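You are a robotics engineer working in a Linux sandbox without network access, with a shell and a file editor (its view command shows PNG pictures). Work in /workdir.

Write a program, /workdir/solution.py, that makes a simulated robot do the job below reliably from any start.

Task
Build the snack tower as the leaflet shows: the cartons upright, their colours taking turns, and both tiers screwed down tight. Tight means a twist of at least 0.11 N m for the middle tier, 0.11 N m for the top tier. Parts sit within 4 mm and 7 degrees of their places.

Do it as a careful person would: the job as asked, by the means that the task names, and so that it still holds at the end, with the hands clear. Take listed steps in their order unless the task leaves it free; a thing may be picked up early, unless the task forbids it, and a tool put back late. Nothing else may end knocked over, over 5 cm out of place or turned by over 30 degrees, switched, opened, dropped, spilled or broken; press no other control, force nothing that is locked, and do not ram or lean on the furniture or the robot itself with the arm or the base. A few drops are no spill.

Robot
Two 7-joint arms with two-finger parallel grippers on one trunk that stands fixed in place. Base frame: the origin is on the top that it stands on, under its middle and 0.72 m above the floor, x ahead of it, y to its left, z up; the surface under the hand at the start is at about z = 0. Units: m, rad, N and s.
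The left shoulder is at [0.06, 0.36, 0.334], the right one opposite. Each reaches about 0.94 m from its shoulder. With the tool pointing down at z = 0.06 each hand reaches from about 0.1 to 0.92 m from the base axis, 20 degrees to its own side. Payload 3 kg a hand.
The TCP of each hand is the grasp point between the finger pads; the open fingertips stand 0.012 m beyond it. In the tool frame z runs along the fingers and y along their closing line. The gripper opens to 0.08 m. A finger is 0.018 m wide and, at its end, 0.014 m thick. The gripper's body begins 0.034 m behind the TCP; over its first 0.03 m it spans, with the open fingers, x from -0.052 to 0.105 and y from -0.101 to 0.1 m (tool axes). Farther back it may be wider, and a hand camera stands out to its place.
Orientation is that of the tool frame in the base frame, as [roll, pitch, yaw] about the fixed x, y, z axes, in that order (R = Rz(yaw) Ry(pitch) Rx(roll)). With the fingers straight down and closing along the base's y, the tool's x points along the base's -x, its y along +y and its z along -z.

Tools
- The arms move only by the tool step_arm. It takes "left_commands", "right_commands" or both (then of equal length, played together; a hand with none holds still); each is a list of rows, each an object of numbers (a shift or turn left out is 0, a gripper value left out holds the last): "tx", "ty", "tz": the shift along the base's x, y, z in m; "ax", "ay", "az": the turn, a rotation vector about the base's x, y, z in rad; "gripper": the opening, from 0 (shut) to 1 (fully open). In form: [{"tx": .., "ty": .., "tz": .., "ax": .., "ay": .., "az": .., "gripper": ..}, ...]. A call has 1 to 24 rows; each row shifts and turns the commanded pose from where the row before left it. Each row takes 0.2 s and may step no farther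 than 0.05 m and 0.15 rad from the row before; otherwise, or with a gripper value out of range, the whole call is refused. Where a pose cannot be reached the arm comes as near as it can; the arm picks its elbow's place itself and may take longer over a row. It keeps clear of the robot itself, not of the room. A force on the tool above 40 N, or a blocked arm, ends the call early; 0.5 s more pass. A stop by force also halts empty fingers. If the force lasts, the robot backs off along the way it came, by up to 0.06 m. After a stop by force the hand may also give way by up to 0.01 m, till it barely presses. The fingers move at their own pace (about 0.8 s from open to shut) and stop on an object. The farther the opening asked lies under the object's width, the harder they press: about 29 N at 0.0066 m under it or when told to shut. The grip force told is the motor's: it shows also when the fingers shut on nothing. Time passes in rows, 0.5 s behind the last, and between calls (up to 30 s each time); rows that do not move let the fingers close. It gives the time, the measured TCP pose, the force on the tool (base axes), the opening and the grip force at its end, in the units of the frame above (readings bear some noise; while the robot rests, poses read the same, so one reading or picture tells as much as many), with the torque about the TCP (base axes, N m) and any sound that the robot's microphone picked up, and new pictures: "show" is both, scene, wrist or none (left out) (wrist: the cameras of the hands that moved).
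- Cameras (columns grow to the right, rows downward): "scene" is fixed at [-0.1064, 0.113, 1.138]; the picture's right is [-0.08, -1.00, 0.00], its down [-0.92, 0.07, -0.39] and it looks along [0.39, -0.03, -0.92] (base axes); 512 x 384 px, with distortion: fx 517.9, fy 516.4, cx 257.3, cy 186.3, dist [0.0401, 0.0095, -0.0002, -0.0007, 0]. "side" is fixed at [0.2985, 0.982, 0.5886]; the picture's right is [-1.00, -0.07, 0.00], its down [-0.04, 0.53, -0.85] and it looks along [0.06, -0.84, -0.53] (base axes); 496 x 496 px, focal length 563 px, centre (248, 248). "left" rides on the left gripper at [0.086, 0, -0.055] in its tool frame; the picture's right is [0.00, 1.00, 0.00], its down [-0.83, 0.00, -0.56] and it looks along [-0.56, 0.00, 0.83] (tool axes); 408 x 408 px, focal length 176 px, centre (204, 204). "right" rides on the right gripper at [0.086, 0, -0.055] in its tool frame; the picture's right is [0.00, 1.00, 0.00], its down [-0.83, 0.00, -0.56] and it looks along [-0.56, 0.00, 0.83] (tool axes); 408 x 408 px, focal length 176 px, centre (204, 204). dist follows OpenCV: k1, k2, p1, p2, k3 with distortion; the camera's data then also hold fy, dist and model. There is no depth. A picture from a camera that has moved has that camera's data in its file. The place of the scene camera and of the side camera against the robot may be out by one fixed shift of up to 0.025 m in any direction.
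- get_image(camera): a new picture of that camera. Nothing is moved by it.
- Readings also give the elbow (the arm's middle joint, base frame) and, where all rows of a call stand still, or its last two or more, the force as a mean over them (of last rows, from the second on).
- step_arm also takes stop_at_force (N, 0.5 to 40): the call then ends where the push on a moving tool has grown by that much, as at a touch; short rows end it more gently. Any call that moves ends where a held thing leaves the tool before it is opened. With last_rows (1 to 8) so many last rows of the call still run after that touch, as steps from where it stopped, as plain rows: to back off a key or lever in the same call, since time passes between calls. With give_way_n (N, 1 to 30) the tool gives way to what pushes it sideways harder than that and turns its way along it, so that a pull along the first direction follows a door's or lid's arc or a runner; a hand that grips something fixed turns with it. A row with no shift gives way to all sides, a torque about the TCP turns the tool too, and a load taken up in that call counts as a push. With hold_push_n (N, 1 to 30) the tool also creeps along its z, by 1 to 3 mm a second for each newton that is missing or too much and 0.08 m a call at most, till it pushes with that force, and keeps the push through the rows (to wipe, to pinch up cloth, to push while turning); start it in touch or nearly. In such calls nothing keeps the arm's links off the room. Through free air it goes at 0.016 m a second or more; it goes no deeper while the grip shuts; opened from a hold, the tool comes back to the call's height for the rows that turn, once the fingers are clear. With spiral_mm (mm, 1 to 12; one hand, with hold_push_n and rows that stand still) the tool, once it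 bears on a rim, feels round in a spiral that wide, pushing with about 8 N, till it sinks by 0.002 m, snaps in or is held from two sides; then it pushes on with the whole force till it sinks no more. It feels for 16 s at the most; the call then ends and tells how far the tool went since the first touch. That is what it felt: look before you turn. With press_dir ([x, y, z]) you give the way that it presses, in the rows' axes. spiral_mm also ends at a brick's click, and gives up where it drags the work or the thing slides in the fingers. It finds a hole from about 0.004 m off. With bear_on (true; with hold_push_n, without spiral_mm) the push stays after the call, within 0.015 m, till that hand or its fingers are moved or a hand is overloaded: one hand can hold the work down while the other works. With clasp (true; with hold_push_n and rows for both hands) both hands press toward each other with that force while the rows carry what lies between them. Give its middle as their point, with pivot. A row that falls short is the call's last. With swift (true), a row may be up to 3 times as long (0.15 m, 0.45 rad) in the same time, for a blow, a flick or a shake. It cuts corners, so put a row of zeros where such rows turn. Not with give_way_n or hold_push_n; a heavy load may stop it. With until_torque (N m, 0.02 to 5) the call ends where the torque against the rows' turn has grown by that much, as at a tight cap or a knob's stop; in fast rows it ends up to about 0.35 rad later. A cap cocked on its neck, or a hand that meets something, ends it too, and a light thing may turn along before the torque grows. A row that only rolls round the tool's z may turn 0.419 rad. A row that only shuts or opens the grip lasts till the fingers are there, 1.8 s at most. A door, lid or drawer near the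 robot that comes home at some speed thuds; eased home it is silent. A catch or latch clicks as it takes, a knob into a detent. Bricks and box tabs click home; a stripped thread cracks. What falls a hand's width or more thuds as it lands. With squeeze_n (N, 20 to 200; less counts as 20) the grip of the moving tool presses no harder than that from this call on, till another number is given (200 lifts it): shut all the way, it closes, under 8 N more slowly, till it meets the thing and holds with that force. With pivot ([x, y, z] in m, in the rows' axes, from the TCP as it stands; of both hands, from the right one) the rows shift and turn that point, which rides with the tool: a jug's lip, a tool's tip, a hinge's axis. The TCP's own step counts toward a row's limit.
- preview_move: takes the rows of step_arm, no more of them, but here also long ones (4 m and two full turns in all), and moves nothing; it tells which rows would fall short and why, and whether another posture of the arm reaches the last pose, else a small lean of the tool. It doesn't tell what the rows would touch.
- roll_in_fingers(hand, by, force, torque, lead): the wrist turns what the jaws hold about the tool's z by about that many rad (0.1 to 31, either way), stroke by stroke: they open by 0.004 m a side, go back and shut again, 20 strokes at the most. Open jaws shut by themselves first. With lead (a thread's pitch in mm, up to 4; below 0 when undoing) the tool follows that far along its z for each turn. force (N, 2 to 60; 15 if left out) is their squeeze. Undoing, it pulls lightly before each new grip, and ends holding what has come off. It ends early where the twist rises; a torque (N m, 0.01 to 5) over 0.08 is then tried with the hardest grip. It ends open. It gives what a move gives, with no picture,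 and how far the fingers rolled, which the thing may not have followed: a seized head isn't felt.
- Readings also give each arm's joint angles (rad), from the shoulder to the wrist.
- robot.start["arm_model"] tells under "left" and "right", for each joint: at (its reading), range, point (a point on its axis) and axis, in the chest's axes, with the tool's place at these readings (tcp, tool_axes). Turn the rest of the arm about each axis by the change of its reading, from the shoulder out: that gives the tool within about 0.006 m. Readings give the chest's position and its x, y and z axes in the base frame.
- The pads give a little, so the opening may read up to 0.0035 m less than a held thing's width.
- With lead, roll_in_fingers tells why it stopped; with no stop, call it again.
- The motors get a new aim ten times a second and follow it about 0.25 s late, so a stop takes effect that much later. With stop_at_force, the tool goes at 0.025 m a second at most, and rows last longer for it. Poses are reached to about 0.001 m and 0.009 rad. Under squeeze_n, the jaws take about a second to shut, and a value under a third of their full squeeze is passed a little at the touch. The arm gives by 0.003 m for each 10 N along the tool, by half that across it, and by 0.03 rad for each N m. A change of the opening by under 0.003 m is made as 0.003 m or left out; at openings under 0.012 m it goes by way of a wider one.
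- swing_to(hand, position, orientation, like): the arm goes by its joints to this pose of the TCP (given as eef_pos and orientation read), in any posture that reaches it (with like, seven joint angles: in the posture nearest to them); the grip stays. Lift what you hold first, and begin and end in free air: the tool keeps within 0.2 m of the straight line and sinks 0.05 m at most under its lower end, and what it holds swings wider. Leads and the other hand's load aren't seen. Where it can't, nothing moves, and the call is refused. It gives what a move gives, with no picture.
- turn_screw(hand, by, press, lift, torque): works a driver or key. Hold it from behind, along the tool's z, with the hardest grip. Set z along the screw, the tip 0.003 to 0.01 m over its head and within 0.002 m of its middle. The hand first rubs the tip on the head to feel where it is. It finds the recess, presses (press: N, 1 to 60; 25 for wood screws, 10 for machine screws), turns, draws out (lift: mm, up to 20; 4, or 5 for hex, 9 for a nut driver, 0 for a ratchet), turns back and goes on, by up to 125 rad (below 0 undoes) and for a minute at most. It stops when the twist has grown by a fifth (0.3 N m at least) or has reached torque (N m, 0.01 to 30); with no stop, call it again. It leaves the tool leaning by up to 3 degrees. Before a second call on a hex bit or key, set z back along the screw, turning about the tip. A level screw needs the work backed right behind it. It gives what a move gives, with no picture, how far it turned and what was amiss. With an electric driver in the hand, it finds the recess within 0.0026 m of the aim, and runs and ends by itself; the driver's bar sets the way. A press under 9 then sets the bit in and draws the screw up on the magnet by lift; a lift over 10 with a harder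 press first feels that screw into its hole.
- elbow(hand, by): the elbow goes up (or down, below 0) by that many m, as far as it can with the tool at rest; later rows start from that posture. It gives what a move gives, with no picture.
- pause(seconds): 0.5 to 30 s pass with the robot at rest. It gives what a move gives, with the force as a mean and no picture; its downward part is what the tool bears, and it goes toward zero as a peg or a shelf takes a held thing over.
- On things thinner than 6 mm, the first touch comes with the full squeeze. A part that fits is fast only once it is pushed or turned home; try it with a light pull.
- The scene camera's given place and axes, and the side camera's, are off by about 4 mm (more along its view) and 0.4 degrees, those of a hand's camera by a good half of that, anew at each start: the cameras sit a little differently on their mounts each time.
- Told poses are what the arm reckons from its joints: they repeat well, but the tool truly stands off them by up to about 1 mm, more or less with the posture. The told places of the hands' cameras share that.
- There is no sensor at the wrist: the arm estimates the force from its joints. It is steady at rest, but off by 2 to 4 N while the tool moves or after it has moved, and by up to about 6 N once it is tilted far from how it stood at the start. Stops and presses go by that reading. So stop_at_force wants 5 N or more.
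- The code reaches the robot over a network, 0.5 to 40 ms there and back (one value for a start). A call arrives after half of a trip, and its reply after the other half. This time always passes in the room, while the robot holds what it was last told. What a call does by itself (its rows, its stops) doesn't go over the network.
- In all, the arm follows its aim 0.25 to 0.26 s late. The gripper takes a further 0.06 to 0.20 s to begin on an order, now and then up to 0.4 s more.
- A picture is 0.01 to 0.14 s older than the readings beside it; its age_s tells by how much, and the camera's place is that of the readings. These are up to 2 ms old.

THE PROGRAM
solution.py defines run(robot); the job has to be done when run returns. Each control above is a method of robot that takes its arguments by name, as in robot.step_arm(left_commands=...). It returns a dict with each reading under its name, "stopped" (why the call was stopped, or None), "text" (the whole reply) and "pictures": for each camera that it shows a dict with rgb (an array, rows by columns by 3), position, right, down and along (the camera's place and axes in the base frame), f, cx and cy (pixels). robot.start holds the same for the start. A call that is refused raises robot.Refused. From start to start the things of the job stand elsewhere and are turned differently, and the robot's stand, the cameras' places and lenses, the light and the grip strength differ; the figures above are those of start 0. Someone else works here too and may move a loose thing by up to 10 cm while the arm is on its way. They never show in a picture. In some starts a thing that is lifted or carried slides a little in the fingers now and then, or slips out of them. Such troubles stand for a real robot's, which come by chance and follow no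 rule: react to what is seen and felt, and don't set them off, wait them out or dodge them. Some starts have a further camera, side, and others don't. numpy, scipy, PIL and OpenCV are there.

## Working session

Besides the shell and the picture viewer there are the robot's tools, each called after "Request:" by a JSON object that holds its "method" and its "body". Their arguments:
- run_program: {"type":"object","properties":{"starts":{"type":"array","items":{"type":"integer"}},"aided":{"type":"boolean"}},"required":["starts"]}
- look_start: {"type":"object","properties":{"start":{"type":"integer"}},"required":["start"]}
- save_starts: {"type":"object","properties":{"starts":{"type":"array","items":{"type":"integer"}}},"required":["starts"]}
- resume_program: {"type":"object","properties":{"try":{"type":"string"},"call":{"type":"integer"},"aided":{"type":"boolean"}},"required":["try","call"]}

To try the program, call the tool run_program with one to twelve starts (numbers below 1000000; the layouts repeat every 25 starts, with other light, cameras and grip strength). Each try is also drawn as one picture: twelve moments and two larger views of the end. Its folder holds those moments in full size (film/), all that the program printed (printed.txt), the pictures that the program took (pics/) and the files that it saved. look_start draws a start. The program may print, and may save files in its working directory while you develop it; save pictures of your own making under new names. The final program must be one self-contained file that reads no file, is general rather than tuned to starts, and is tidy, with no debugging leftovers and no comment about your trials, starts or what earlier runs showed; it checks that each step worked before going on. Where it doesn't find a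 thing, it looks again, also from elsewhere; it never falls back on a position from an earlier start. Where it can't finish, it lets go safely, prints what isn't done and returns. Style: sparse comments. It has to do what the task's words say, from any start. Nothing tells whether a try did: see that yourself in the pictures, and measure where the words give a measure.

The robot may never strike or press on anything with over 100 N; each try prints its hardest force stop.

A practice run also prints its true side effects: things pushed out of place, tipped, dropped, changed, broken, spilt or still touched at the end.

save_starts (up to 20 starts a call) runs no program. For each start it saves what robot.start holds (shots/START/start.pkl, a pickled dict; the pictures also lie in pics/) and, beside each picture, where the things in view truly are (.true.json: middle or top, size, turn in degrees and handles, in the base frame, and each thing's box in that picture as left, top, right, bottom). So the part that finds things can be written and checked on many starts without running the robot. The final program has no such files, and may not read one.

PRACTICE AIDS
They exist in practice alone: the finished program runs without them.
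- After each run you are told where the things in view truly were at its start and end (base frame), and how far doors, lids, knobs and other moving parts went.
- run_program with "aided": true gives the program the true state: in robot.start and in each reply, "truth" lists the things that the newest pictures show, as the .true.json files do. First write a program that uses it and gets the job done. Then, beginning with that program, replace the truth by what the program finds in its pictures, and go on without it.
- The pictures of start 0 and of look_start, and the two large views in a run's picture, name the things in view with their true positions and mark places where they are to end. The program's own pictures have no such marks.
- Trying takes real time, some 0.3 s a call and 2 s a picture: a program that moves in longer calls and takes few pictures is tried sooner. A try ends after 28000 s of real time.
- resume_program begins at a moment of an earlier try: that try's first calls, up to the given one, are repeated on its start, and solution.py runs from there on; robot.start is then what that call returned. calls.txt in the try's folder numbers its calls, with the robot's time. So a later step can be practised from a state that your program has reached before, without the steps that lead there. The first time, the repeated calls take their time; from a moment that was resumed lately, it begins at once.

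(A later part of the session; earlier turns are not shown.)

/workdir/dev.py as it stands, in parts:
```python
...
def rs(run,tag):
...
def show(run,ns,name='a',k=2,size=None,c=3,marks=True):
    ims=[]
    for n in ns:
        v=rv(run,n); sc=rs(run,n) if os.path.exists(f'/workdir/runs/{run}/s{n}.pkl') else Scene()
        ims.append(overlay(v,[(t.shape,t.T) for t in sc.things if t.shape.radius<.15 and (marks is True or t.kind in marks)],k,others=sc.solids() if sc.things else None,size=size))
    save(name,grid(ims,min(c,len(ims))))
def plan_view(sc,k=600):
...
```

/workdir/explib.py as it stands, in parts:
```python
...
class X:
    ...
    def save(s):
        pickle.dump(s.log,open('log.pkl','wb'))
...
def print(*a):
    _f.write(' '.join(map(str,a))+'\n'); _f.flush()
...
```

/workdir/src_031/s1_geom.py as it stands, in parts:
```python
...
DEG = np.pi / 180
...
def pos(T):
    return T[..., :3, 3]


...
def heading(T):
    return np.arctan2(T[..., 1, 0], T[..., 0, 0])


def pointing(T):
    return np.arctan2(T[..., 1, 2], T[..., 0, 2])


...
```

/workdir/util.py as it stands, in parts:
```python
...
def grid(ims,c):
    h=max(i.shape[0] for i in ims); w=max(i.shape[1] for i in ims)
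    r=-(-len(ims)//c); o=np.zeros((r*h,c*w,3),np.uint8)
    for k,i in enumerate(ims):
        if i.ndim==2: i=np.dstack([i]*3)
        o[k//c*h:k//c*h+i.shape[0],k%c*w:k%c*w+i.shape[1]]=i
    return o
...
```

```bash
cd /workdir && cat hooks.py dev.py; grep -v "^ *look" runs/031_start126/out.txt | cut -c1-200 | tail -60
```

```text
# ---- development hooks
import os as _os, time as _time, pickle as _pickle, traceback as _tb
np.set_printoptions(precision=4, suppress=True, linewidth=200)
_f = open('out.txt', 'w'); _J = []; _N = [0, 0]; _T0 = _time.time()
def _log(*a):
    _f.write(' '.join(map(str, a)) + '\n'); _f.flush()
def _mm(v): return '(' + ' '.join(f'{x*1000:.1f}' for x in v[:3]) + ('|' + ' '.join(f'{x/DEG:.1f}' for x in v[3:]) if len(v) > 3 else '') + ')'
def _centre(t): return apply(t.T, np.array([{'base': (0, 0, .062), 'middle': (0, 0, .039), 'top': (0, 0, .0175), 'hoop': (0, -.0066, .011), 'lollipop': (0, 0, -.0275)}.get(t.kind, (0, 0, 0))], float))[0]
def _err(t):
    c = [g for g in (_J[0].arms.reading.get('truth') or []) if t.kind in g['name'] and 'centre' in g]
    if not c: return ''
    g = min(c, key=lambda g: norm(_centre(t) - g['centre'])); return f"err{_mm(_centre(t) - g['centre'])} tilt {lean(t.T)/DEG:.1f}/{g.get('tilt')}"
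def _wrap(cls, name, before=None, after=None):
    old = getattr(cls, name)
    def new(self, *a, **k):
        t0 = _time.process_time(); m = before(self, *a, **k) if before else None
        r = old(self, *a, **k)
        if after: after(self, r, m, _time.process_time() - t0, *a, **k)
        return r
    setattr(cls, name, new)
def _call(self, r, m, dt, name, **k):
    _N[0] += 1; R = self.reading
    if name == 'get_image': return
    h = k.get('hand') or ('left' if 'left_commands' in k else 'right')
    if name == 'swing_to': x = f"dq {np.abs(self.q(h) - k['like']).max():.2f} e{_mm(pos(self.told(h)) - k['position'])} q{self.q(h).round(1)}"
    elif name == 'step_arm':
        rows = k[h + '_commands']; w = np.array([sum(r_.get(n, 0) for r_ in rows) for n in ('tx', 'ty', 'tz', 'ax', 'ay', 'az')])
        x = f"n{len(rows)} " + (f"g{rows[0]['gripper']*80:.1f}" if 'gripper' in rows[0] else f"by{_mm(w)}") + f" e{_mm(offset(self.told(h), nudged(m[h], w)))} F{R[h + '_ft_force']} Tz {R[h + '_torque'][2]}"
    else: x = str(k)
    _log(f"   {_N[0]} {R['time_s']} {name[:4]} {h[0]} {x} z{R[h+'_eef_pos'][2]*1000:.1f} w{self.width(h)*1000:.1f}", ('STOP ' + r[10:70]) if r else '')
_c0 = Arms.call
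def _c1(self, name, **k):
    try: return _c0(self, name, **k)
    except Refusal as e: _log('   REFUSED', np.round(k.get('like', 0), 2), str(e)[22:200]); raise
Arms.call = _c1
_wrap(Arms, 'call', lambda s, *a, **k: {h: s.told(h) for h in HANDS}, _call)
def _pic(self, r, m, dt, hand):
    _N[1] += 1; r[1].n = _N[1]; r[1].truth = self.reading.get('truth')
    _pickle.dump(dict(pic=r[0], hand=hand, state={k: v for k, v in self.reading.items() if k != 'pictures'}, blockers=r[1].blockers, skew=self.skew[hand]), open(f'v{_N[1]}.pkl', 'wb'))
_wrap(Arms, 'picture', None, _pic)
def _snap(tag):
    j = _J[0]
    _pickle.dump(dict(things=[dict({k: v for k, v in vars(t).items() if k not in ('views', 'shape')}, views=[v.n for v in t.views], held=t is j.held) for t in j.scene.things], skew=j.arms.skew, hold=j.hold, grasp=j.grasp, hand=j.hand, mishaps=j.scene.mishaps, q={h: j.arms.q(h) for h in HANDS}), open(f'{tag}.pkl', 'wb'))
def _look(self, r, m, dt, target=None, hand=None):
    o = [f'  look v{r.n} {dt:.1f}s']
    if self.held: o.append(f"hold q{self.held.quality:.2f} {_mm(offset(self.hold @ self.grasp['T'], np.eye(4)))} {_err(self.held)};")
    if target: o.append(f"{target.kind} q{target.quality:.2f} d{_mm(offset(target.T, m))} {_err(target)};")
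    o += [f'DOUBT {t.kind}{pos(t.T).round(2)}' for t in self.scene.things if t.doubted]
    _log(*o); _snap(f's{r.n}')
_wrap(Job, 'look', lambda s, target=None, hand=None: target and target.T, _look)
def _mv(m): return 'None' if not m else f"{m.purpose} {m.thing.kind}{pos(m.thing.T).round(3)} lean {lean(m.thing.T)/DEG:.0f} -> {pos(m.end.T).round(3)} lean {lean(m.end.T)/DEG:.0f} {m.end.hand} cost {m.cost:.1f} w{m.end.grasp['width']*1000:.0f} tilt " + (f"{180-lean(m.start.tool)/DEG:.0f}/" if not isinstance(m.start, InHand) else '') + f"{180-lean(m.end.tool)/DEG:.0f}"
_wrap(Scene, 'next_move', None, lambda s, r, m, dt: _log('MOVE', _mv(r), f'[{dt:.1f}s] real {_time.time()-_T0:.0f}'))
_wrap(Job, 'plan_put', None, lambda s, r, m, dt, *a, **k: _log(' PUT', _mv(r), f'[{dt:.1f}s]'))
_wrap(Scene, 'find_missing', lambda s, *a, **k: list(s.things), lambda s, r, m, dt, *a, **k: (_log(f' FOUND [{dt:.1f}s]', *[f'{t.kind}{pos(t.T).round(2)} q{t.quality:.2f}' + ' seated' * t.seated for t in s.things if t not in m], 'missing', s.missing()), _snap(f'f{_N[1]}')))
_wrap(Scene, 'try_seat', lambda s, t: t.T, lambda s, r, m, dt, t: t.seated and _log(' SEATED', t.kind, _mm(offset(m, t.T))))
_fhl = fit_held_lollipop
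def fit_held_lollipop(T, v, b):
    F = _fhl(T, v, b); R = F.T; s = _J[0]; s.held.T = R; t = s.arms.reading.get('truth'); s.arms.reading['truth'] = v[-1].truth
    _log(f"  stick {[x.n for x in v + b]} d{_mm(offset(R, T))} q{F.quality:.2f} tip{_mm(pos((R - T) @ at(z=-STICK)))} shifts {[_mm(pos(x.T - x.tool @ MOUNT @ s.arms.skew[OTHER[s.hand]])) for x in v]} {_err(s.held)}"); [_snap(f's{x.n}') for x in v]; s.arms.reading['truth'] = t
    return F
_adv = Job.advance
def _advance(self):
    if _os.path.exists('/workdir/STOP') or _time.time() - _T0 > _LIMIT: raise RuntimeError('dev time limit')
    try: return _adv(self)
    except Setback as e: _log('SETBACK', e); raise
_bld = Job.build
def _build(self):
    try: _bld(self)
    except Exception: _log('CRASH', _tb.format_exc()); raise
Job.build = _build
Job.advance = _advance
_wrap(Job, '__init__', lambda s, r: _J.append(s))
_run = run
def run(robot):
    try: _run(robot)
    except Exception: _log('CRASH', _tb.format_exc()); print('CRASH', _tb.format_exc()[-300:])
    _snap('end'); _log('END', [t.kind for t in _J[0].scene.tower()], f'real {_time.time()-_T0:.0f} cpu {_time.process_time():.0f}')
def _restore(robot, run, tag):
    j = Job(robot); d = _pickle.load(open(f'/workdir/runs/{run}/{tag}.pkl', 'rb'))
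    for t in d['things']:
        th = Thing(t['kind'], t['T']); th.__dict__.update({k: v for k, v in t.items() if k != 'held'}); th.tight |= th.kind not in TIERS; th.views = []; j.scene.things.append(th)
        if t['held']: j.held = th
    j.arms.skew, j.hold, j.settled_hold, j.grasp, j.hand = d['skew'], d['hold'], d['hold'], d['grasp'], d['hand']
    for h in HANDS: j.arms.picture(h)
    return j
def _tr(j, name): return [(t['centre'], t.get('tilt'), t.get('yaw'), t.get('foot_top_z')) for t in j.arms.reading['truth'] if name in t['name']]
_hop = Job.hop
def _hop1(self, q):
    n = _N[0]; old = Arms.swing; used = []
    Arms.swing = lambda s, *a, **k: (used.append(1), old(s, *a, **k))[1]
    try: _hop(self, q)
    finally:
        Arms.swing = old
        if not used: _log('  STRAIGHT hop')
Job.hop = _hop1
import glob, pickle, time, sys, os
from util import save, grid
exec(''.join(open(f).read() for f in sorted(glob.glob('/workdir/src/s[0-9]*.py'))))
np.set_printoptions(precision=4,suppress=True,linewidth=170)
def tool_of(st,h):
    T=at(*st[h+'_eef_pos']); T[:3,:3]=Rotation.from_euler('xyz',st[h+'_orientation']).as_matrix(); return T
def logviews(path,cal=True):
    out=[]; L=[l for l in pickle.load(open(path+'/log.pkl','rb')) if l['cam'] in('left','right')]
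    f=path+'/skew.pkl'
    if not os.path.exists(f): pickle.dump({h:camera_skew([l['pic'] for l in L if l['cam']==h][:6],.08) for h in set(l['cam'] for l in L)},open(f,'wb'))
    sk=pickle.load(open(f,'rb'))
    for l in L:
        h=l['cam']; st=l['state']; o='left' if h=='right' else 'right'
        B=moved(grown(hand_solids(st[h+'_width'])[:6],.002),tool_of(st,h))
        if 'arm_solids' in globals(): B=join(B,arm_solids(o,np.array([st[o+'_joint angles']]),hand_solids(st[o+'_width']))[0])
        v=View(l['pic'],B,sk[h] if cal else np.eye(4)); v.hand=h; v.log=l; v.width=st[h+'_width']; v.skew=sk[h]; out.append(v)
    return out
def orthos(V,z,res=.002,x=(.8,0),y=(.8,-.85)):
    X,Y=np.meshgrid(np.arange(x[0],x[1],-res),np.arange(y[0],y[1],-res),indexing='ij'); P=np.stack([X,Y,X*0+z],-1); A=[]
    for v in V:
        px,d=v.project(P); im=lookup(v.rgb,px); im[~v.shows(px)|((px[...,1]>245)&(np.abs(px[...,0]-204)>60))|(d<.05)]=np.nan; A.append(im)
    A=np.sort(np.array(A),0); n=(~np.isnan(A)).sum(0)
    return np.nan_to_num(np.take_along_axis(A,(n//2)[None].clip(0,len(V)-1),0)[0]).clip(0,255).astype(np.uint8)
def overlay(v,items,k=3,crop=None,others=None,size=None):
    im=cv2.resize(np.clip(v.rgb,0,255).astype(np.uint8),None,fx=k,fy=k,interpolation=cv2.INTER_CUBIC); P=[]
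    for sh,T in items:
        e=open_edges(v,sh,T,join() if others is None else others,most=2000)
        for p,pl in zip(e['pixel'],e['plain']):
            cv2.circle(im,tuple(np.round(((p+.5)*k-.5)*8).astype(int)),5 if k<3 else 8,(0,160,255) if pl else (0,255,0),-1,cv2.LINE_AA,3); P.append(p)
    if crop and P:
        P=np.array(P); c=(P.min(0)+P.max(0))/2; r=np.ptp(P,axis=0).max()/2+crop
        a=np.maximum((c-r)*k,0).astype(int); b=((c+r)*k).astype(int); im=im[a[1]:b[1],a[0]:b[0]]
    if size: s=size/max(im.shape[:2]); im=cv2.resize(im,None,fx=s,fy=s,interpolation=cv2.INTER_AREA if s<1 else cv2.INTER_LINEAR)
    return im
def backp(v,u,w,z):
    d=axes(v.T)@np.r_[(np.array([u,w])-v.centre)/v.f,1]; o=pos(v.T); return o+d*(z-o[2])/d[2]
def tri(*obs):
    A=np.zeros((3,3));b=np.zeros(3)
    for v,u,w in obs:
        d=unit(axes(v.T)@np.r_[(np.array([u,w])-v.centre)/v.f,1]); M=np.eye(3)-np.outer(d,d); A+=M; b+=M@pos(v.T)
    return np.linalg.solve(A,b)
SURVEYS={**{s:f'runs/004_start{s}' for s in range(4)},**{s:f'runs/005_start{s}' for s in(4,5,6,7,9,10,11)},**{s:f'runs/006_start{s}' for s in(8,12,13,14,15,16,17,18,19,20,21,23)}}
def rv(run,n):
    d=pickle.load(open(f'/workdir/runs/{run}/v{n}.pkl','rb')); v=View(d['pic'],d['blockers'],d['skew']); v.n=n; v.state=d['state']; v.hand=d['hand']; return v
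def rs(run,tag):
    d=pickle.load(open(f'/workdir/runs/{run}/{tag if isinstance(tag,str) else "s%d"%tag}.pkl','rb')); sc=Scene(); sc.mishaps=d['mishaps']; C={}; sc.held=None
    for t in d['things']:
        th=Thing.__new__(Thing); th.__dict__.update(t); th.shape=SHAPES[t['kind']]; th.tight|=th.kind not in TIERS
        for n in t['views']:
            if n not in C: C[n]=rv(run,n); C[n].T=C[n].tool@MOUNT@d['skew'][C[n].hand]
        th.views=[C[n] for n in t['views']]; sc.things.append(th)
        if t['held']: sc.held=th
    sc.d=d; return sc
def show(run,ns,name='a',k=2,size=None,c=3,marks=True):
    ims=[]
    for n in ns:
        v=rv(run,n); sc=rs(run,n) if os.path.exists(f'/workdir/runs/{run}/s{n}.pkl') else Scene()
        ims.append(overlay(v,[(t.shape,t.T) for t in sc.things if t.shape.radius<.15 and (marks is True or t.kind in marks)],k,others=sc.solids() if sc.things else None,size=size))
    save(name,grid(ims,min(c,len(ims))))
def plan_view(sc,k=600):
    im=np.full((int(.72*k),int(1.4*k),3),255,np.uint8); P=lambda p:np.stack([(.75-p[...,1])*k,(.72-p[...,0])*k],-1).astype(np.int32)
    C=dict(red=(200,0,0),teal=(0,130,130),pink=(255,100,200),yellow=(220,190,0),lollipop=(255,100,0),hoop=(120,0,180))
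    for h in HANDS: cv2.circle(im,tuple(P(pos(SHOULDER[h]))),int(.097*k),(0,0,0))
    for y in (sc.left_edge(),sc.left_edge()-TABLE_WIDTH): cv2.line(im,tuple(P(np.array([0,y]))),tuple(P(np.array([.72,y]))),(0,0,0))
    for t in sorted(sc.things,key=lambda t:t.T[2,3]):
        if t.kind in('leaflet','side table'): continue
        for o in t.solids:
            pts=apply(o['T'],(np.stack(mesh(*[[-1,1]]*3),1) if not o['round'] else np.vstack([around(16)[:,:3,0]+UP,around(16)[:,:3,0]-UP]))*(o['half']+o['grow']))
            cv2.polylines(im,[cv2.convexHull(P(pts))],True,C.get(t.kind,(150,150,150)),1+(t.kind in C))
        if t.kind in CARTONS: cv2.arrowedLine(im,tuple(P(pos(t.T))),tuple(P(pos(t.T@at(z=.035)))),C[t.kind],tipLength=.3)
    return im
   178 296.4 step l n1 g38.0 e(0.0 0.0 -0.1|0.1 -0.0 0.1) F[3.6, 1.4, -1.2] Tz -0.04 z145.7 w38.3 
   180 300.8 step l n19 by(-0.0 -0.3 -90.2|0.7 2.1 1.0) e(0.5 0.2 1.5|-0.1 -0.2 -0.1) F[0.5, 0.4, 0.3] Tz 0.17 z57.0 w38.3 
   182 304.8 step l n17 by(22.4 12.8 -31.3|0.0 0.2 0.0) e(-1.3 0.3 -0.1|0.0 0.3 0.0) F[-0.2, 0.3, 0.2] Tz 0.18 z25.6 w38.3 
   183 305.9 step l n1 g0.0 e(0.0 0.0 0.2|0.0 0.0 0.0) F[-0.1, 0.4, 0.6] Tz 0.18 z25.8 w21.3 
   184 307.1 step l n3 by(0.0 0.0 26.0|0.0 0.0 0.0) e(0.0 0.3 0.3|0.0 0.0 0.0) F[1.0, 0.3, -2.1] Tz 0.03 z52.1 w21.3 
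   185 308.2 swin l dq 0.01 e(-0.2 -0.2 0.6) q[-0.   0.1 -0.   2.5 -2.2  0.3 -0.6] z142.6 w21.3 
 PUT aside red[0.561 0.39  0.142] lean 92 -> [0.56  0.39  0.044] lean 0 left cost 0.8 w22 tilt 50 [0.1s]
   187 310.4 swin l dq 0.69 e(48.3 -24.0 -12.0) q[ 0.3  0.1 -0.4  2.5 -1.4  0.5 -0.4] z172.6 w0.0 STOP eft hand): the held thing left the tool; the commanded pose 
SETBACK stopped (left hand): the held thing left the tool; the commanded pose is now the measured one
   188 313.4 swin l dq 0.01 e(0.4 -0.3 -0.2) q[ 0.1 -0.1 -0.3  2.6  0.2  0.6  1.2] z170.9 w0.0 
   190 318.6 swin l dq 0.13 e(-0.0 0.3 0.2) q[-0.3  0.1  0.   2.3  0.3  0.9 -2.1] z209.4 w0.0 
   192 320.8 swin l dq 0.04 e(-0.3 -0.5 -0.2) q[-0.2  0.1  0.2  2.5 -0.1  0.4 -3.1] z171.1 w0.0 
 FOUND [0.4s] red[0.65 0.42 0.01] q0.82 missing {}
MOVE push red[0.648 0.423 0.011] lean 90 -> [0.647 0.453 0.011] lean 90 left cost 10.9 w0 tilt 20/20 [1.3s] real 587
   194 325.4 swin l dq 0.01 e(0.1 0.4 0.0) q[-0.1 -0.3  0.1  2.8  0.   0.3 -1.6] z211.6 w0.0 
   195 328.3 swin l dq 0.02 e(0.1 -0.1 -0.2) q[ 0.   0.3 -0.   2.3 -0.   0.1  0. ] z131.5 w0.0 
   196 329.0 step l n1 g0.0 e(-0.2 0.0 -0.1|-0.0 0.0 0.1) F[0.6, -0.2, 0.8] Tz -0.04 z131.4 w0.0 
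   198 333.4 step l n19 by(0.1 -0.0 -90.5|-0.1 0.7 0.1) e(0.2 0.3 -0.4|-0.3 -0.0 -0.1) F[-0.3, 1.2, 2.4] Tz 0.16 z40.5 w0.0 
   200 336.2 step l n11 by(8.2 -0.4 -23.5|0.3 -0.0 -0.1) e(-0.5 -0.7 -0.1|0.2 -0.0 0.2) F[0.2, 0.7, 0.8] Tz -0.02 z16.9 w0.0 
   201 339.8 step l n15 by(-1.0 34.7 0.1|-0.2 0.0 -0.2) e(0.6 0.0 0.3|-0.3 0.1 0.1) F[0.6, -0.7, -0.5] Tz 0.05 z17.3 w0.0 
   202 340.5 step l n1 by(0.2 -4.0 0.0|0.0 0.0 0.0) e(-0.9 0.8 -0.1|0.0 0.0 0.1) F[0.8, 0.9, -0.8] Tz -0.01 z17.2 w0.0 
   203 341.2 step l n1 g0.0 e(0.0 -0.5 -0.1|-0.0 -0.0 -0.1) F[0.9, 0.9, -0.9] Tz -0.03 z17.1 w0.0 
   204 342.3 step l n3 by(-8.5 -0.3 23.5|0.0 0.0 0.0) e(0.7 0.4 -0.2|0.0 0.0 0.0) F[0.7, -0.2, -1.1] Tz -0.04 z40.4 w0.0 
   205 343.4 swin l dq 0.03 e(0.1 0.2 -0.4) q[-0.1  0.3  0.   2.3 -0.   0.1 -0. ] z130.8 w0.0 
   206 345.8 swin l dq 0.02 e(-0.1 -0.3 0.3) q[-0.1  0.2 -0.1  2.4  0.3  0.7  1.2] z161.8 w0.0 
MOVE push red[0.647 0.452 0.011] lean 90 -> [0.654 0.482 0.011] lean 90 left cost 12.8 w0 tilt 20/20 [1.4s] real 622
   208 349.2 swin l dq 0.02 e(0.7 -0.8 0.2) q[ 0.1  0.4 -0.1  2.2 -0.6  0.6  0.3] z124.2 w0.0 
   209 349.9 step l n1 g0.0 e(-0.3 0.4 0.1|-0.0 -0.1 0.2) F[-0.5, 1.4, 0.1] Tz 0.14 z124.3 w0.0 
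SETBACK things are not where they were
MOVE push red[0.646 0.446 0.011] lean 90 -> [0.648 0.476 0.011] lean 90 left cost 12.7 w0 tilt 44/44 [3.5s] real 631
   211 355.4 swin l dq 0.09 e(-0.5 -0.2 0.5) q[ 0.1 -0.1 -0.1  2.6 -1.4  0.5 -0.4] z196.3 w0.0 
   212 357.3 swin l dq 0.03 e(0.5 0.3 -0.4) q[-0.   0.4 -0.   2.2 -2.3  0.3 -1. ] z125.7 w0.0 
   213 358.0 step l n1 g0.0 e(-0.1 0.0 0.4|-0.1 -0.1 0.2) F[-0.9, 1.6, 0.7] Tz 0.08 z126.1 w0.0 
   215 362.2 step l n18 by(-0.1 -0.4 -89.9|0.6 1.6 1.0) e(-0.2 0.0 0.3|0.1 -0.2 0.1) F[2.2, 0.3, -0.7] Tz 0.1 z36.5 w0.0 
   217 364.8 step l n10 by(12.6 6.4 -14.9|-0.1 0.2 -0.2) e(0.1 0.6 -0.1|0.2 0.3 0.1) F[0.5, 0.1, 0.1] Tz 0.17 z21.5 w0.0 
   218 368.1 step l n14 by(2.0 33.3 0.1|-0.2 -0.3 -0.1) e(0.2 -0.4 -0.0|0.1 -0.2 0.1) F[1.4, -0.1, -0.8] Tz 0.24 z21.6 w0.0 
   219 368.8 step l n1 by(-0.2 -4.0 0.0|0.0 0.0 0.0) e(-0.4 -0.0 -0.2|0.1 -0.0 0.0) F[1.6, 2.4, 0.0] Tz 0.15 z21.4 w0.0 
   220 369.6 step l n1 g0.0 e(0.1 0.2 0.2|-0.0 0.0 0.0) F[1.7, 2.3, 0.0] Tz 0.16 z21.6 w0.0 
   221 370.5 step l n2 by(-12.5 -6.2 14.3|0.0 0.0 0.0) e(0.6 0.2 0.3|-0.0 0.0 -0.1) F[2.2, 1.3, -1.7] Tz 0.15 z36.2 w0.0 
   222 371.6 swin l dq 0.01 e(-0.2 0.7 0.2) q[-0.3  0.4  0.1  2.2 -2.3  0.3 -1. ] z126.5 w0.0 
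   223 374.4 swin l dq 0.01 e(0.2 -0.4 0.2) q[-0.2 -0.2  0.1  2.7 -0.9  0.5  0. ] z217.1 w0.0 
   224 376.6 swin l dq 0.07 e(0.2 -0.1 -0.3) q[-0.3  0.2  0.1  2.3  0.3  0.7  1.1] z161.6 w0.0 
MOVE None [0.9s] real 664
   226 378.4 swin l dq 0.02 e(-0.1 -0.1 0.0) q[-0.4  0.2  0.1  2.3  0.2  0.7  1.2] z161.7 w0.0 
   228 383.6 swin l dq 0.10 e(0.1 0.2 0.0) q[-0.4  0.1  0.1  2.3  0.3  0.8 -2.1] z199.7 w0.0 
   230 385.5 swin l dq 0.01 e(0.4 -0.1 0.4) q[ 0.1 -0.1 -0.3  2.6  0.5  0.4 -1.3] z180.0 w0.0 
 FOUND [0.4s] red[0.65 0.47 0.01] q0.85 missing {}
MOVE None [0.8s] real 679
   232 390.7 swin l dq 0.05 e(0.2 -0.4 0.3) q[-0.3  0.2  0.1  2.3  0.2  0.7  1.2] z161.4 w0.0 
   234 395.9 swin l dq 0.02 e(0.4 0.3 0.2) q[-0.3  0.1  0.   2.3  0.3  0.8 -2.1] z199.7 w0.0 
   236 397.8 swin l dq 0.04 e(0.2 -0.1 -0.4) q[ 0.1 -0.1 -0.2  2.6  0.5  0.4 -1.3] z179.2 w0.0 
 FOUND [0.4s] red[0.65 0.47 0.01] q0.81 missing {}
MOVE None [0.8s] real 697
   238 403.2 swin l dq 0.08 e(0.6 0.1 -0.4) q[-0.3  0.2  0.   2.3  0.3  0.7  1.1] z160.0 w0.0 
   240 408.4 swin l dq 0.08 e(-0.2 0.2 -0.1) q[-0.4  0.1  0.1  2.3  0.3  0.8 -2.1] z198.3 w0.0 
   242 410.3 swin l dq 0.03 e(-0.2 0.1 0.0) q[ 0.1 -0.1 -0.2  2.6  0.5  0.4 -1.3] z178.7 w0.0 
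 FOUND [0.4s] red[0.65 0.47 0.01] q0.79 missing {}
MOVE None [1.0s] real 715
   244 414.0 swin l dq 0.01 e(-1.0 -0.1 0.2) q[ 0.  -0.7 -0.   1.9 -0.   1.6 -1.3] z685.9 w0.0 
END ['base', 'teal', 'teal', 'teal', 'red', 'red'] real 719 cpu 46
```

```bash
cd /workdir && export OMP_NUM_THREADS=1 && grep "look\|FOUND" runs/031_start126/out.txt | tail -24 | cut -c1-160; cat > /tmp/a.py <<'E'
from dev import *
sc=rs('031_start126','end')
for t in sc.things: print(t.kind,pos(t.T).round(3),round(pointing(t.T)/DEG),round(heading(t.T)/DEG),t.doubted,t.seated)
ims=[plan_view(sc)]
save('b',ims[0])
n=sorted(int(f.split('/v')[1][:-4]) for f in glob.glob('runs/031_start126/v*.pkl'))
show('031_start126',n[-3:],size=520)
E
PYTHONPATH=. python /tmp/a.py
```

```text
  look v65 0.1s hold q0.88 (0.5 -0.0 0.9|-0.0 -0.3 0.1) err(-1.2 0.7 -0.3) tilt 92.3/92;
  look v66 0.1s DOUBT red[0.56 0.45 0.02]
  look v67 0.0s DOUBT red[0.56 0.45 0.02]
  look v68 0.1s DOUBT red[0.56 0.45 0.02]
 FOUND [0.4s] red[0.65 0.42 0.01] q0.82 missing {}
  look v69 0.1s red q0.73 d(-0.3 -0.1 -0.6|0.1 0.2 0.0) err(-0.9 0.9 -0.2) tilt 89.9/90;
  look v70 0.1s red q0.79 d(0.2 -0.6 -0.2|-0.1 0.2 -0.1) err(-0.6 0.3 -0.3) tilt 90.1/90;
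  look v71 0.1s
  look v72 0.1s red q0.92 d(-0.5 -6.4 0.4|-0.0 -0.2 8.9) err(-1.5 -0.2 0.1) tilt 89.9/90;
  look v73 0.1s red q0.88 d(0.4 0.5 -0.3|0.0 -0.0 0.3) err(-1.1 0.3 -0.2) tilt 89.9/90;
  look v74 0.1s red q0.92 d(-0.1 0.0 -0.1|0.3 -0.1 -0.1) err(-1.2 0.4 -0.3) tilt 89.8/90;
  look v75 0.0s
  look v76 0.1s DOUBT red[0.65 0.48 0.01]
  look v77 0.0s DOUBT red[0.65 0.48 0.01]
  look v78 0.0s DOUBT red[0.65 0.48 0.01]
 FOUND [0.4s] red[0.65 0.47 0.01] q0.85 missing {}
  look v79 0.1s DOUBT red[0.65 0.47 0.01]
  look v80 0.0s DOUBT red[0.65 0.47 0.01]
  look v81 0.1s DOUBT red[0.65 0.47 0.01]
 FOUND [0.4s] red[0.65 0.47 0.01] q0.81 missing {}
  look v82 0.0s DOUBT red[0.65 0.47 0.01]
  look v83 0.0s DOUBT red[0.65 0.47 0.01]
  look v84 0.0s DOUBT red[0.65 0.47 0.01]
 FOUND [0.4s] red[0.65 0.47 0.01] q0.79 missing {}Traceback (most recent call last):
  File "/tmp/a.py", line 1, in <module>
    from dev import *
  File "/workdir/dev.py", line 2, in <module>
    from util import save, grid
  File "/workdir/util.py", line 1, in <module>
    import pickle, json, numpy as np, cv2, glob
ModuleNotFoundError: No module named 'cv2'
```

View /workdir/v/a.png

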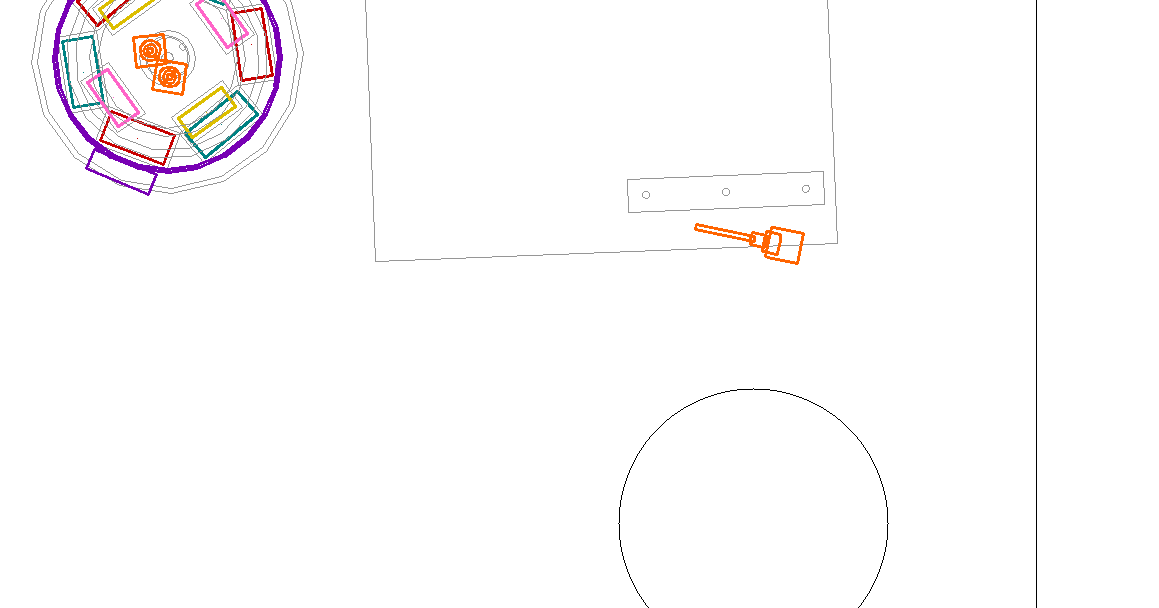

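View /workdir/v/b.png

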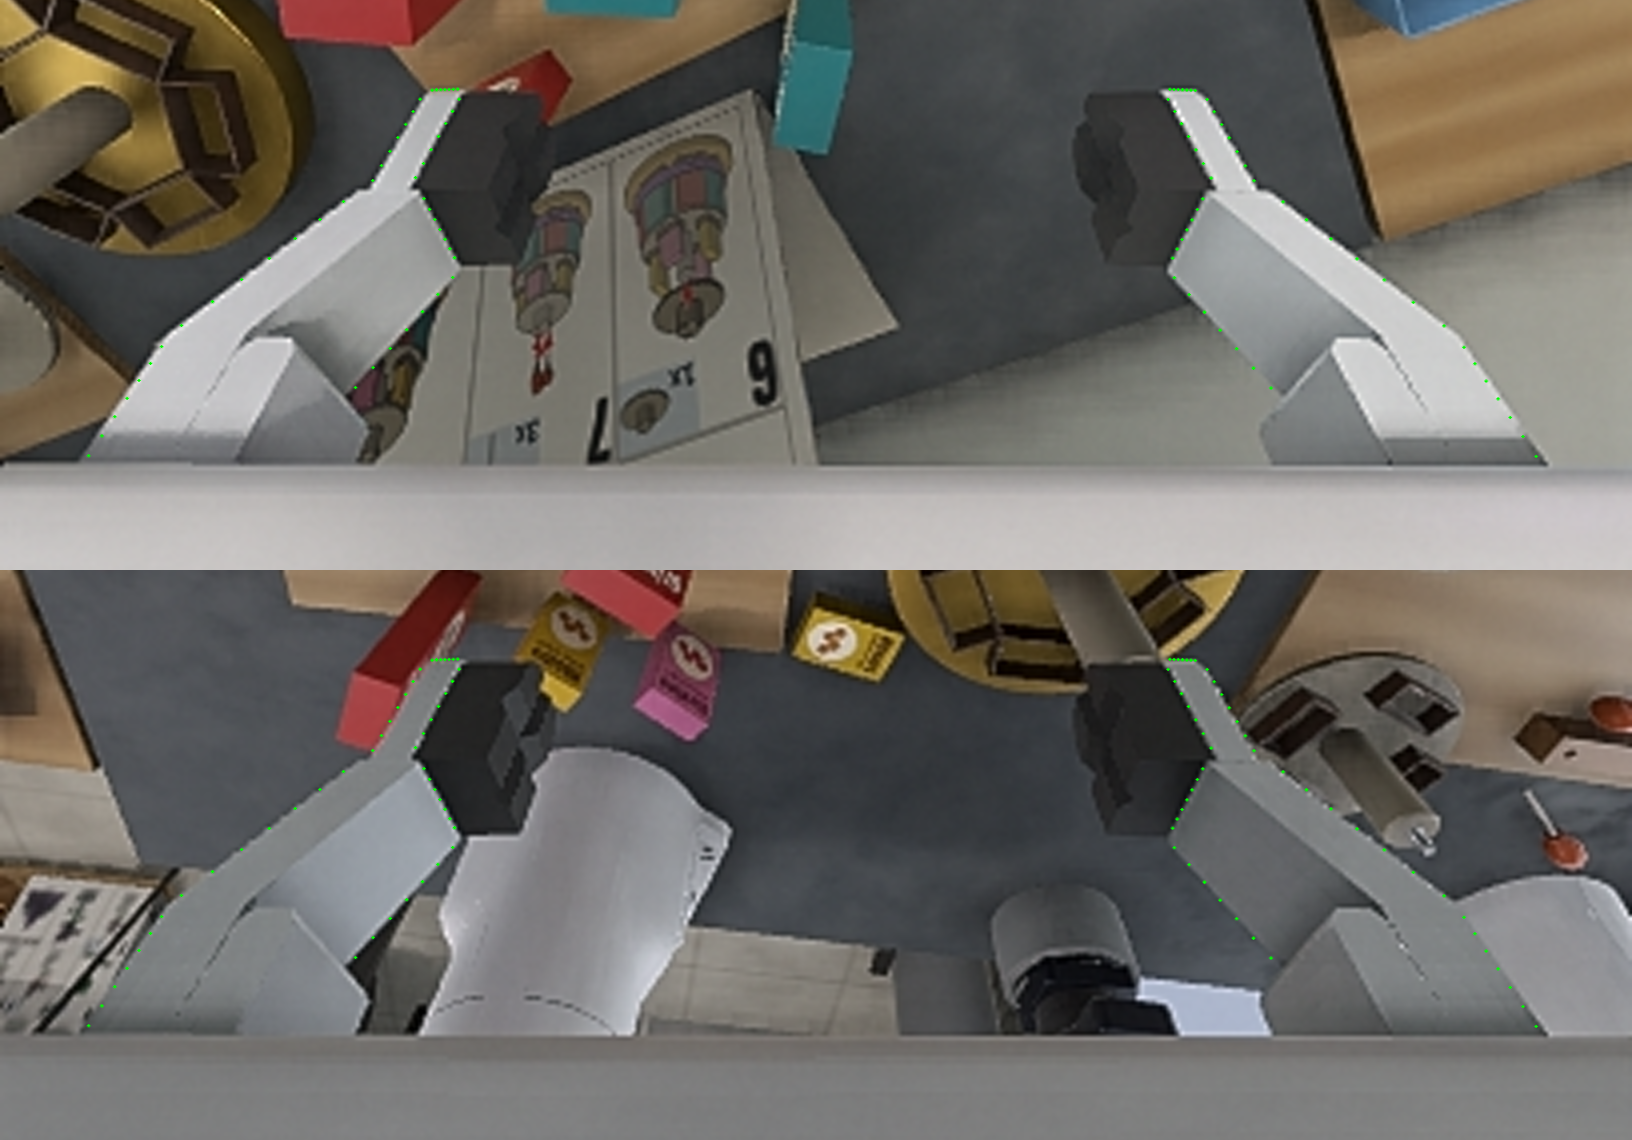

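```bash
cd /workdir && export OMP_NUM_THREADS=1 && cp /tmp/a.py a1.py && python a1.py
```

```text
base [ 0.333 -0.094  0.   ] 0 9 False False
hoop [ 0.534 -0.505  0.01 ] 0 -100 False False
middle [ 0.343 -0.332  0.008] 0 -142 False False
top [ 0.503 -0.336  0.009] 0 142 False False
holder [ 0.283 -0.497  0.009] 0 -7 False False
parts board [ 0.402 -0.424  0.   ] -92 -7 False False
carton board [ 0.353  0.198 -0.   ] -159 -3 False False
leaflet [0.501 0.006 0.003] 179 -2 False False
teal [ 0.323 -0.034  0.064] 0 9 False True
teal [ 0.39  -0.116  0.064] 0 -111 False True
teal [ 0.285 -0.132  0.064] 0 129 False True
red [ 0.276 -0.072  0.064] 0 69 False True
red [ 0.38  -0.055  0.064] 0 -51 False True
pink [0.464 0.282 0.035] 177 166 False False
pink [0.238 0.361 0.028] -29 -165 False False
yellow [0.29  0.204 0.036] -85 19 False False
yellow [0.407 0.235 0.035] 157 76 False False
lollipop [ 0.316 -0.513  0.022] -86 -74 False False
lollipop [ 0.25  -0.488  0.02 ] 16 15 False False
side table [ 0.439  0.51  -0.001] 179 0 False False
lollipop [ 0.231 -0.582  0.01 ] -80 -80 False False
red [0.648 0.474 0.009] -3 87 True False
```

View /workdir/v/a.png

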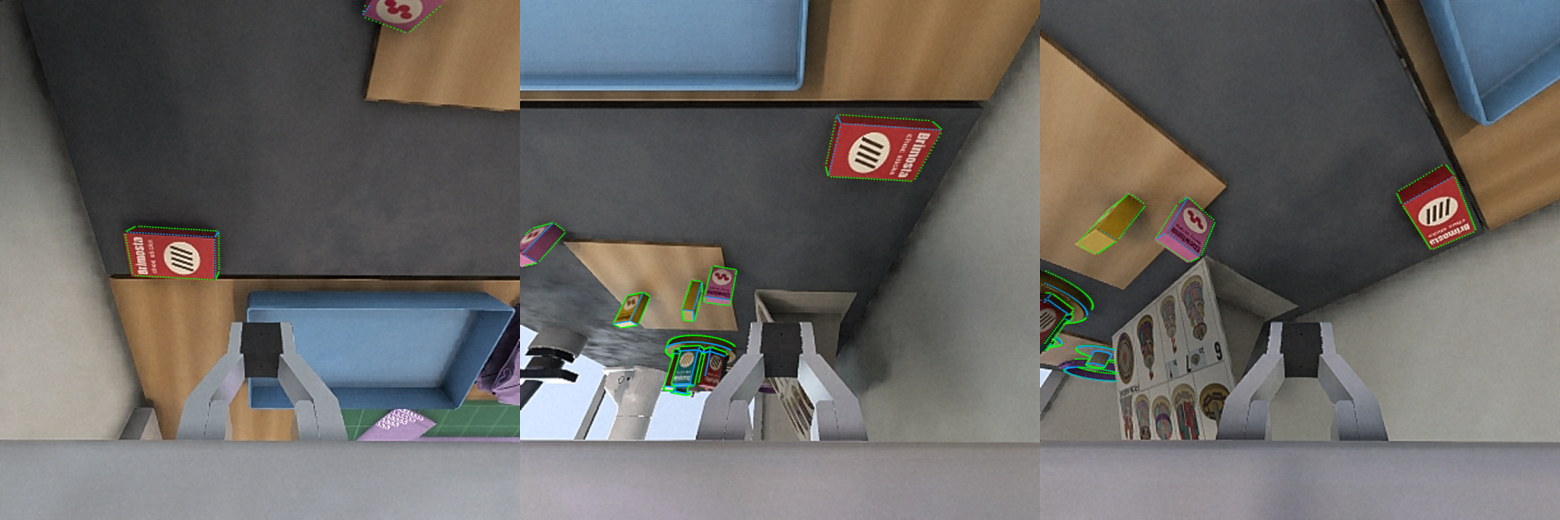

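View /workdir/v/b.png

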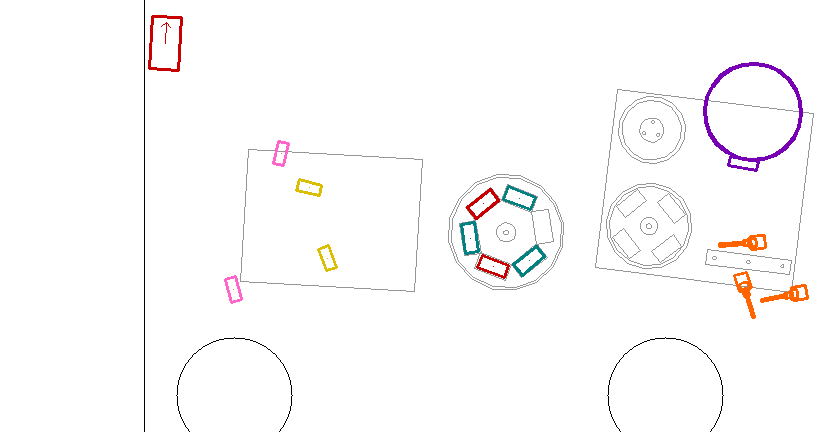

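```bash
cd /workdir && export OMP_NUM_THREADS=1 && cat src/s2_models.py | sed -n 1,141p | cut -c1-170; cat > a1.py <<'E'
from dev import *
from PIL import Image
ims=[]
for s in (0,1,2,3,5,8):
    im=np.array(Image.open(glob.glob(f'shots/{s}/pics/*scene.png')[0]).convert('RGB'))
    ims.append(im)
save('a',grid(ims,3))
E
python a1.py
```

```text
# ---------------------------------------------------------------- shapes

# A sample of a crease between faces a and b, or of a round side of that radius about the tangent.
EDGE = np.dtype([('p', float, 3), ('tangent', float, 3), ('radius', float), ('a', float, 3), ('b', float, 3),
                 ('owner', int)])


def sphere_points(n):
    z = (np.arange(n) + 0.5) / n * 2 - 1
    angle = np.arange(n) * 2.399963
    return np.stack([np.sqrt(1 - z * z) * np.cos(angle), np.sqrt(1 - z * z) * np.sin(angle), z], 1)


def edge_samples(solids, step):
    found = []

    def add(p, tangent, radius=0.0, a=(0, 0, 0), b=(0, 0, 0)):
        e = np.zeros(len(p), EDGE)
        R = axes(s['T']).T
        e['p'], e['tangent'], e['a'], e['b'] = apply(s['T'], p), tangent @ R, a @ R, b @ R
        e['radius'], e['owner'] = radius, owner
        found.append(e)

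    def spread(half):
        n = int(2 * half / step + 0.3)
        return ((np.arange(n) + 1) / (n + 1) * 2 - 1)[:, None] * half

    eye = np.eye(3)
    for owner, s in enumerate(solids):
        half = s['half']
        if not s['paint']:
            continue
        if not half.any():
            add(np.zeros((48, 3)), sphere_points(48), s['grow'])
        elif s['round']:
            ring = rz(np.linspace(0, 2 * np.pi, max(12, int(6 * half[0] / step + 0.3)), endpoint=False))
            out, along = ring[:, :3, 0], ring[:, :3, 1]
            for sign in (-1, 1):
                add(out * half[0] + sign * half[2] * UP, along, a=out, b=sign * UP)
                add(spread(half[2]) * UP, sign * UP, half[0])
        else:
            for i, u, v in itertools.product(range(3), (-1, 1), (-1, 1)):
                a, b = u * eye[(i + 1) % 3], v * eye[(i + 2) % 3]
                add(spread(half[i]) * eye[i] + (a + b) * half, eye[i], a=a, b=b)
    return np.concatenate(found)


class Shape:
    def __init__(self, *solids, step=0.003):
        self.solids = join(*solids)
        self.edges = edge_samples(self.solids, step)
        self.radius = norm(self.edges['p']).max() + self.solids['grow'].max()


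def around(n):
    return rz(np.arange(n) * 2 * np.pi / n)


def hand_solids(width):
    finger = join(block((-0.009, 0.009), (0, 0.0145), (-0.006, 0.012)),
                  box(at(0, 0.0155, -0.015) @ rx(0.62), (0.021, 0.011, 0.022)),
                  block((-0.0105, 0.0105), (0.003, 0.0265), (-0.036, -0.022)))
    return join(moved(finger, at(y=width / 2)), moved(finger, rz(np.pi) @ at(y=width / 2)),
                block((-0.021, 0.021), (-0.102, 0.102), (-0.11, -0.034)),
                block((-0.053, 0.075), (-0.018, 0.018), (-0.1, -0.047)),
                block((0.068, 0.106), (-0.022, 0.022), (-0.09, -0.046)),
                block((-0.025, 0.025), (-0.095, 0.095), (-0.145, -0.11)),
                drum(0.05, -0.16, -0.09))


def finger_shape(width, frame):
    lines = np.array([[8.7, 13.5, 9.9, 8.8, 10.0, 10.0], [8.9, 14.4, -4.2, 8.9, 14.3, 8.1],
                      [8.9, 9.0, 8.1, 9.0, 9.3, -3.9], [7.0, 8.2, -5.5, -7.2, 8.6, -5.3],
                      [10.3, 24.5, -21.5, 8.8, 16.6, -7.0], [10.1, 24.9, -32.2, 10.2, 25.1, -23.4],
                      [-9.1, 8.7, -6.9, -10.9, 15.8, -19.1]]).reshape(-1, 2, 3) / 1000 + (0, width / 2, 0)
    lines = apply(frame, np.concatenate([lines[:, ::-1], lines * (1, -1, 1)]))
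    shape = Shape(ball((0, 0, -1), 0.001, 'white'))
    shape.edges = np.zeros(len(lines) * 7, EDGE)
    shape.edges['p'] = np.linspace(lines[:, 0], lines[:, 1], 7, axis=1).reshape(-1, 3)
    shape.edges['tangent'] = np.repeat(unit(lines[:, 1] - lines[:, 0]), 7, 0)
    return shape


def hoop_shape():
    shape = Shape(drum(HOOP_RADIUS + 0.0013, 0, HOOP_HEIGHT, 'purple'), step=0.006)
    outer = shape.edges[shape.edges['radius'] == 0]
    inner = outer.copy()
    inner['p'] -= 0.0026 * outer['a']
    inner['a'] *= -1
    shape.edges = np.concatenate([outer, inner])
    shape.edges['owner'] = np.round(np.arctan2(shape.edges['p'][:, 1], shape.edges['p'][:, 0]) / (15 * DEG)) % 24
    shape.solids = join(box(around(24) @ at(HOOP_RADIUS - 0.0003, 0, HOOP_HEIGHT / 2), (0.002, 0.021, HOOP_HEIGHT), 'purple'),
                        block((-0.024, 0.024), (-0.095, -0.080), (0, HOOP_HEIGHT), 'purple'))
    return shape


def squashed(shape, grasp, share):
    """A soft shape pressed to a share of its size along the closing line of a grasp."""
    out, press = copy.deepcopy(shape), grasp @ np.diag([1, share, 1, 1]) @ inv(grasp)
    out.edges['p'], out.solids['T'][:, :3, 3] = apply(press, shape.edges['p']), apply(press, pos(shape.solids['T']))
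    return out


BIG, SMALL = np.array([0.048, 0.022, 0.088]), np.array([0.038, 0.017, 0.056])
CARTONS = {'red': BIG, 'teal': BIG, 'pink': SMALL, 'yellow': SMALL}
TIERS = ('middle', 'top')
BASE_POCKETS = around(6) @ at(0, 0.061, 0.020)
MIDDLE_POCKETS = around(4) @ at(0, 0.048, 0.0045)
POCKET_DEPTH, HOLE_DEPTH = 0.012, 0.020
BASE_SEAT, MIDDLE_SEAT, SCREW = 0.112, 0.066, 0.012
HOLES = around(3) @ at(0, 0.0135, 0.035)
HOOP_RADIUS, HOOP_HEIGHT = 0.080, 0.022
HEAD, STICK = 0.0107, 0.0655
BOARD = 0.008

SHAPES = {name: Shape(box(at(), size, name)) for name, size in CARTONS.items()}
SHAPES['base'] = Shape(drum(0.097, 0.001, 0.018, 'yellow'), drum(0.093, 0, 0.020),
                       box(BASE_POCKETS @ at(z=0.0055), (0.0548, 0.0283, 0.011), 'brown'),
                       drum(0.016, 0.020, BASE_SEAT, 'beige'), drum(0.004, BASE_SEAT, BASE_SEAT + SCREW))
SHAPES['middle'] = Shape(drum(0.072, 0.0035, 0.0045, 'beige'), drum(0.066, 0, 0.004),
                         box(MIDDLE_POCKETS @ at(z=0.0059), (0.0451, 0.024, 0.0118), 'brown'),
                         drum(0.0147, 0.0045, 0.065, 'beige'), drum(0.004, 0.065, MIDDLE_SEAT + SCREW))
SHAPES['top'] = Shape(drum(0.056, 0.0035, 0.0045, 'beige'), drum(0.050, 0, 0.004), drum(0.020, 0.0045, 0.035, 'beige'),
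                      drum(0.0023, -0.0014, -0.0013, 'brown', HOLES))
SHAPES['lollipop'] = Shape(ball((0, 0, 0), HEAD, 'orange'), drum(0.0072, -0.014, -0.004), drum(0.0045, -0.024, -0.014),
                           drum(0.0018, 0.0012 - STICK, -0.022, 'white'), step=0.002)
# The wrapper's outline: radius and height of points on it, and the way out from each.
WRAPPER = np.array([(9.3, 5.3, 0.9, 0.5), (10.7, 0, 1, 0), (9.8, -5, 1, -0.3), (8.2, -8, 0.9, -0.5), (6.6, -10, 0.8, -0.6),
                    (4.2, -13, 0.8, -0.6), (3, -15.5, 1, 0), (3.7, -17.3, 1, 0.3), (4.4, -19, 1, 0.3), (2, -20.5, 0, -1)]) / 1000
SHAPES['holder'] = Shape(box(at(z=0.01), (0.0237, 0.14, 0.02), 'plain'),
                         drum(0.0026, 0.0186, 0.0187, 'brown', at(y=np.array([-0.057, 0, 0.057]))))
SHAPES['hoop'] = hoop_shape()
SHAPES['carton board'] = Shape(box(at(z=BOARD / 2), (0.22, 0.29, BOARD), 'wood'), step=0.012)
SHAPES['parts board'] = Shape(box(at(z=BOARD / 2), (0.30, 0.33, BOARD), 'wood'), step=0.012)
SHAPES['side table'] = Shape(block((-0.2, 0.2), (0, 0.5), (-0.001, 0), 'wood'), step=0.012)
SHAPES['side table'].edges = SHAPES['side table'].edges[SHAPES['side table'].edges['p'][:, 1] < 0.001]
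SHAPES['leaflet'] = Shape(block((0, 0.02), (-0.21, 0.21), (-0.001, 0), 'paper'),
                          box(ry(-60 * DEG) @ at(0.15, 0, -0.001), (0.30, 0.42, 0.002), 'paper'), step=0.01)
TABLE_WIDTH = 1.218
```

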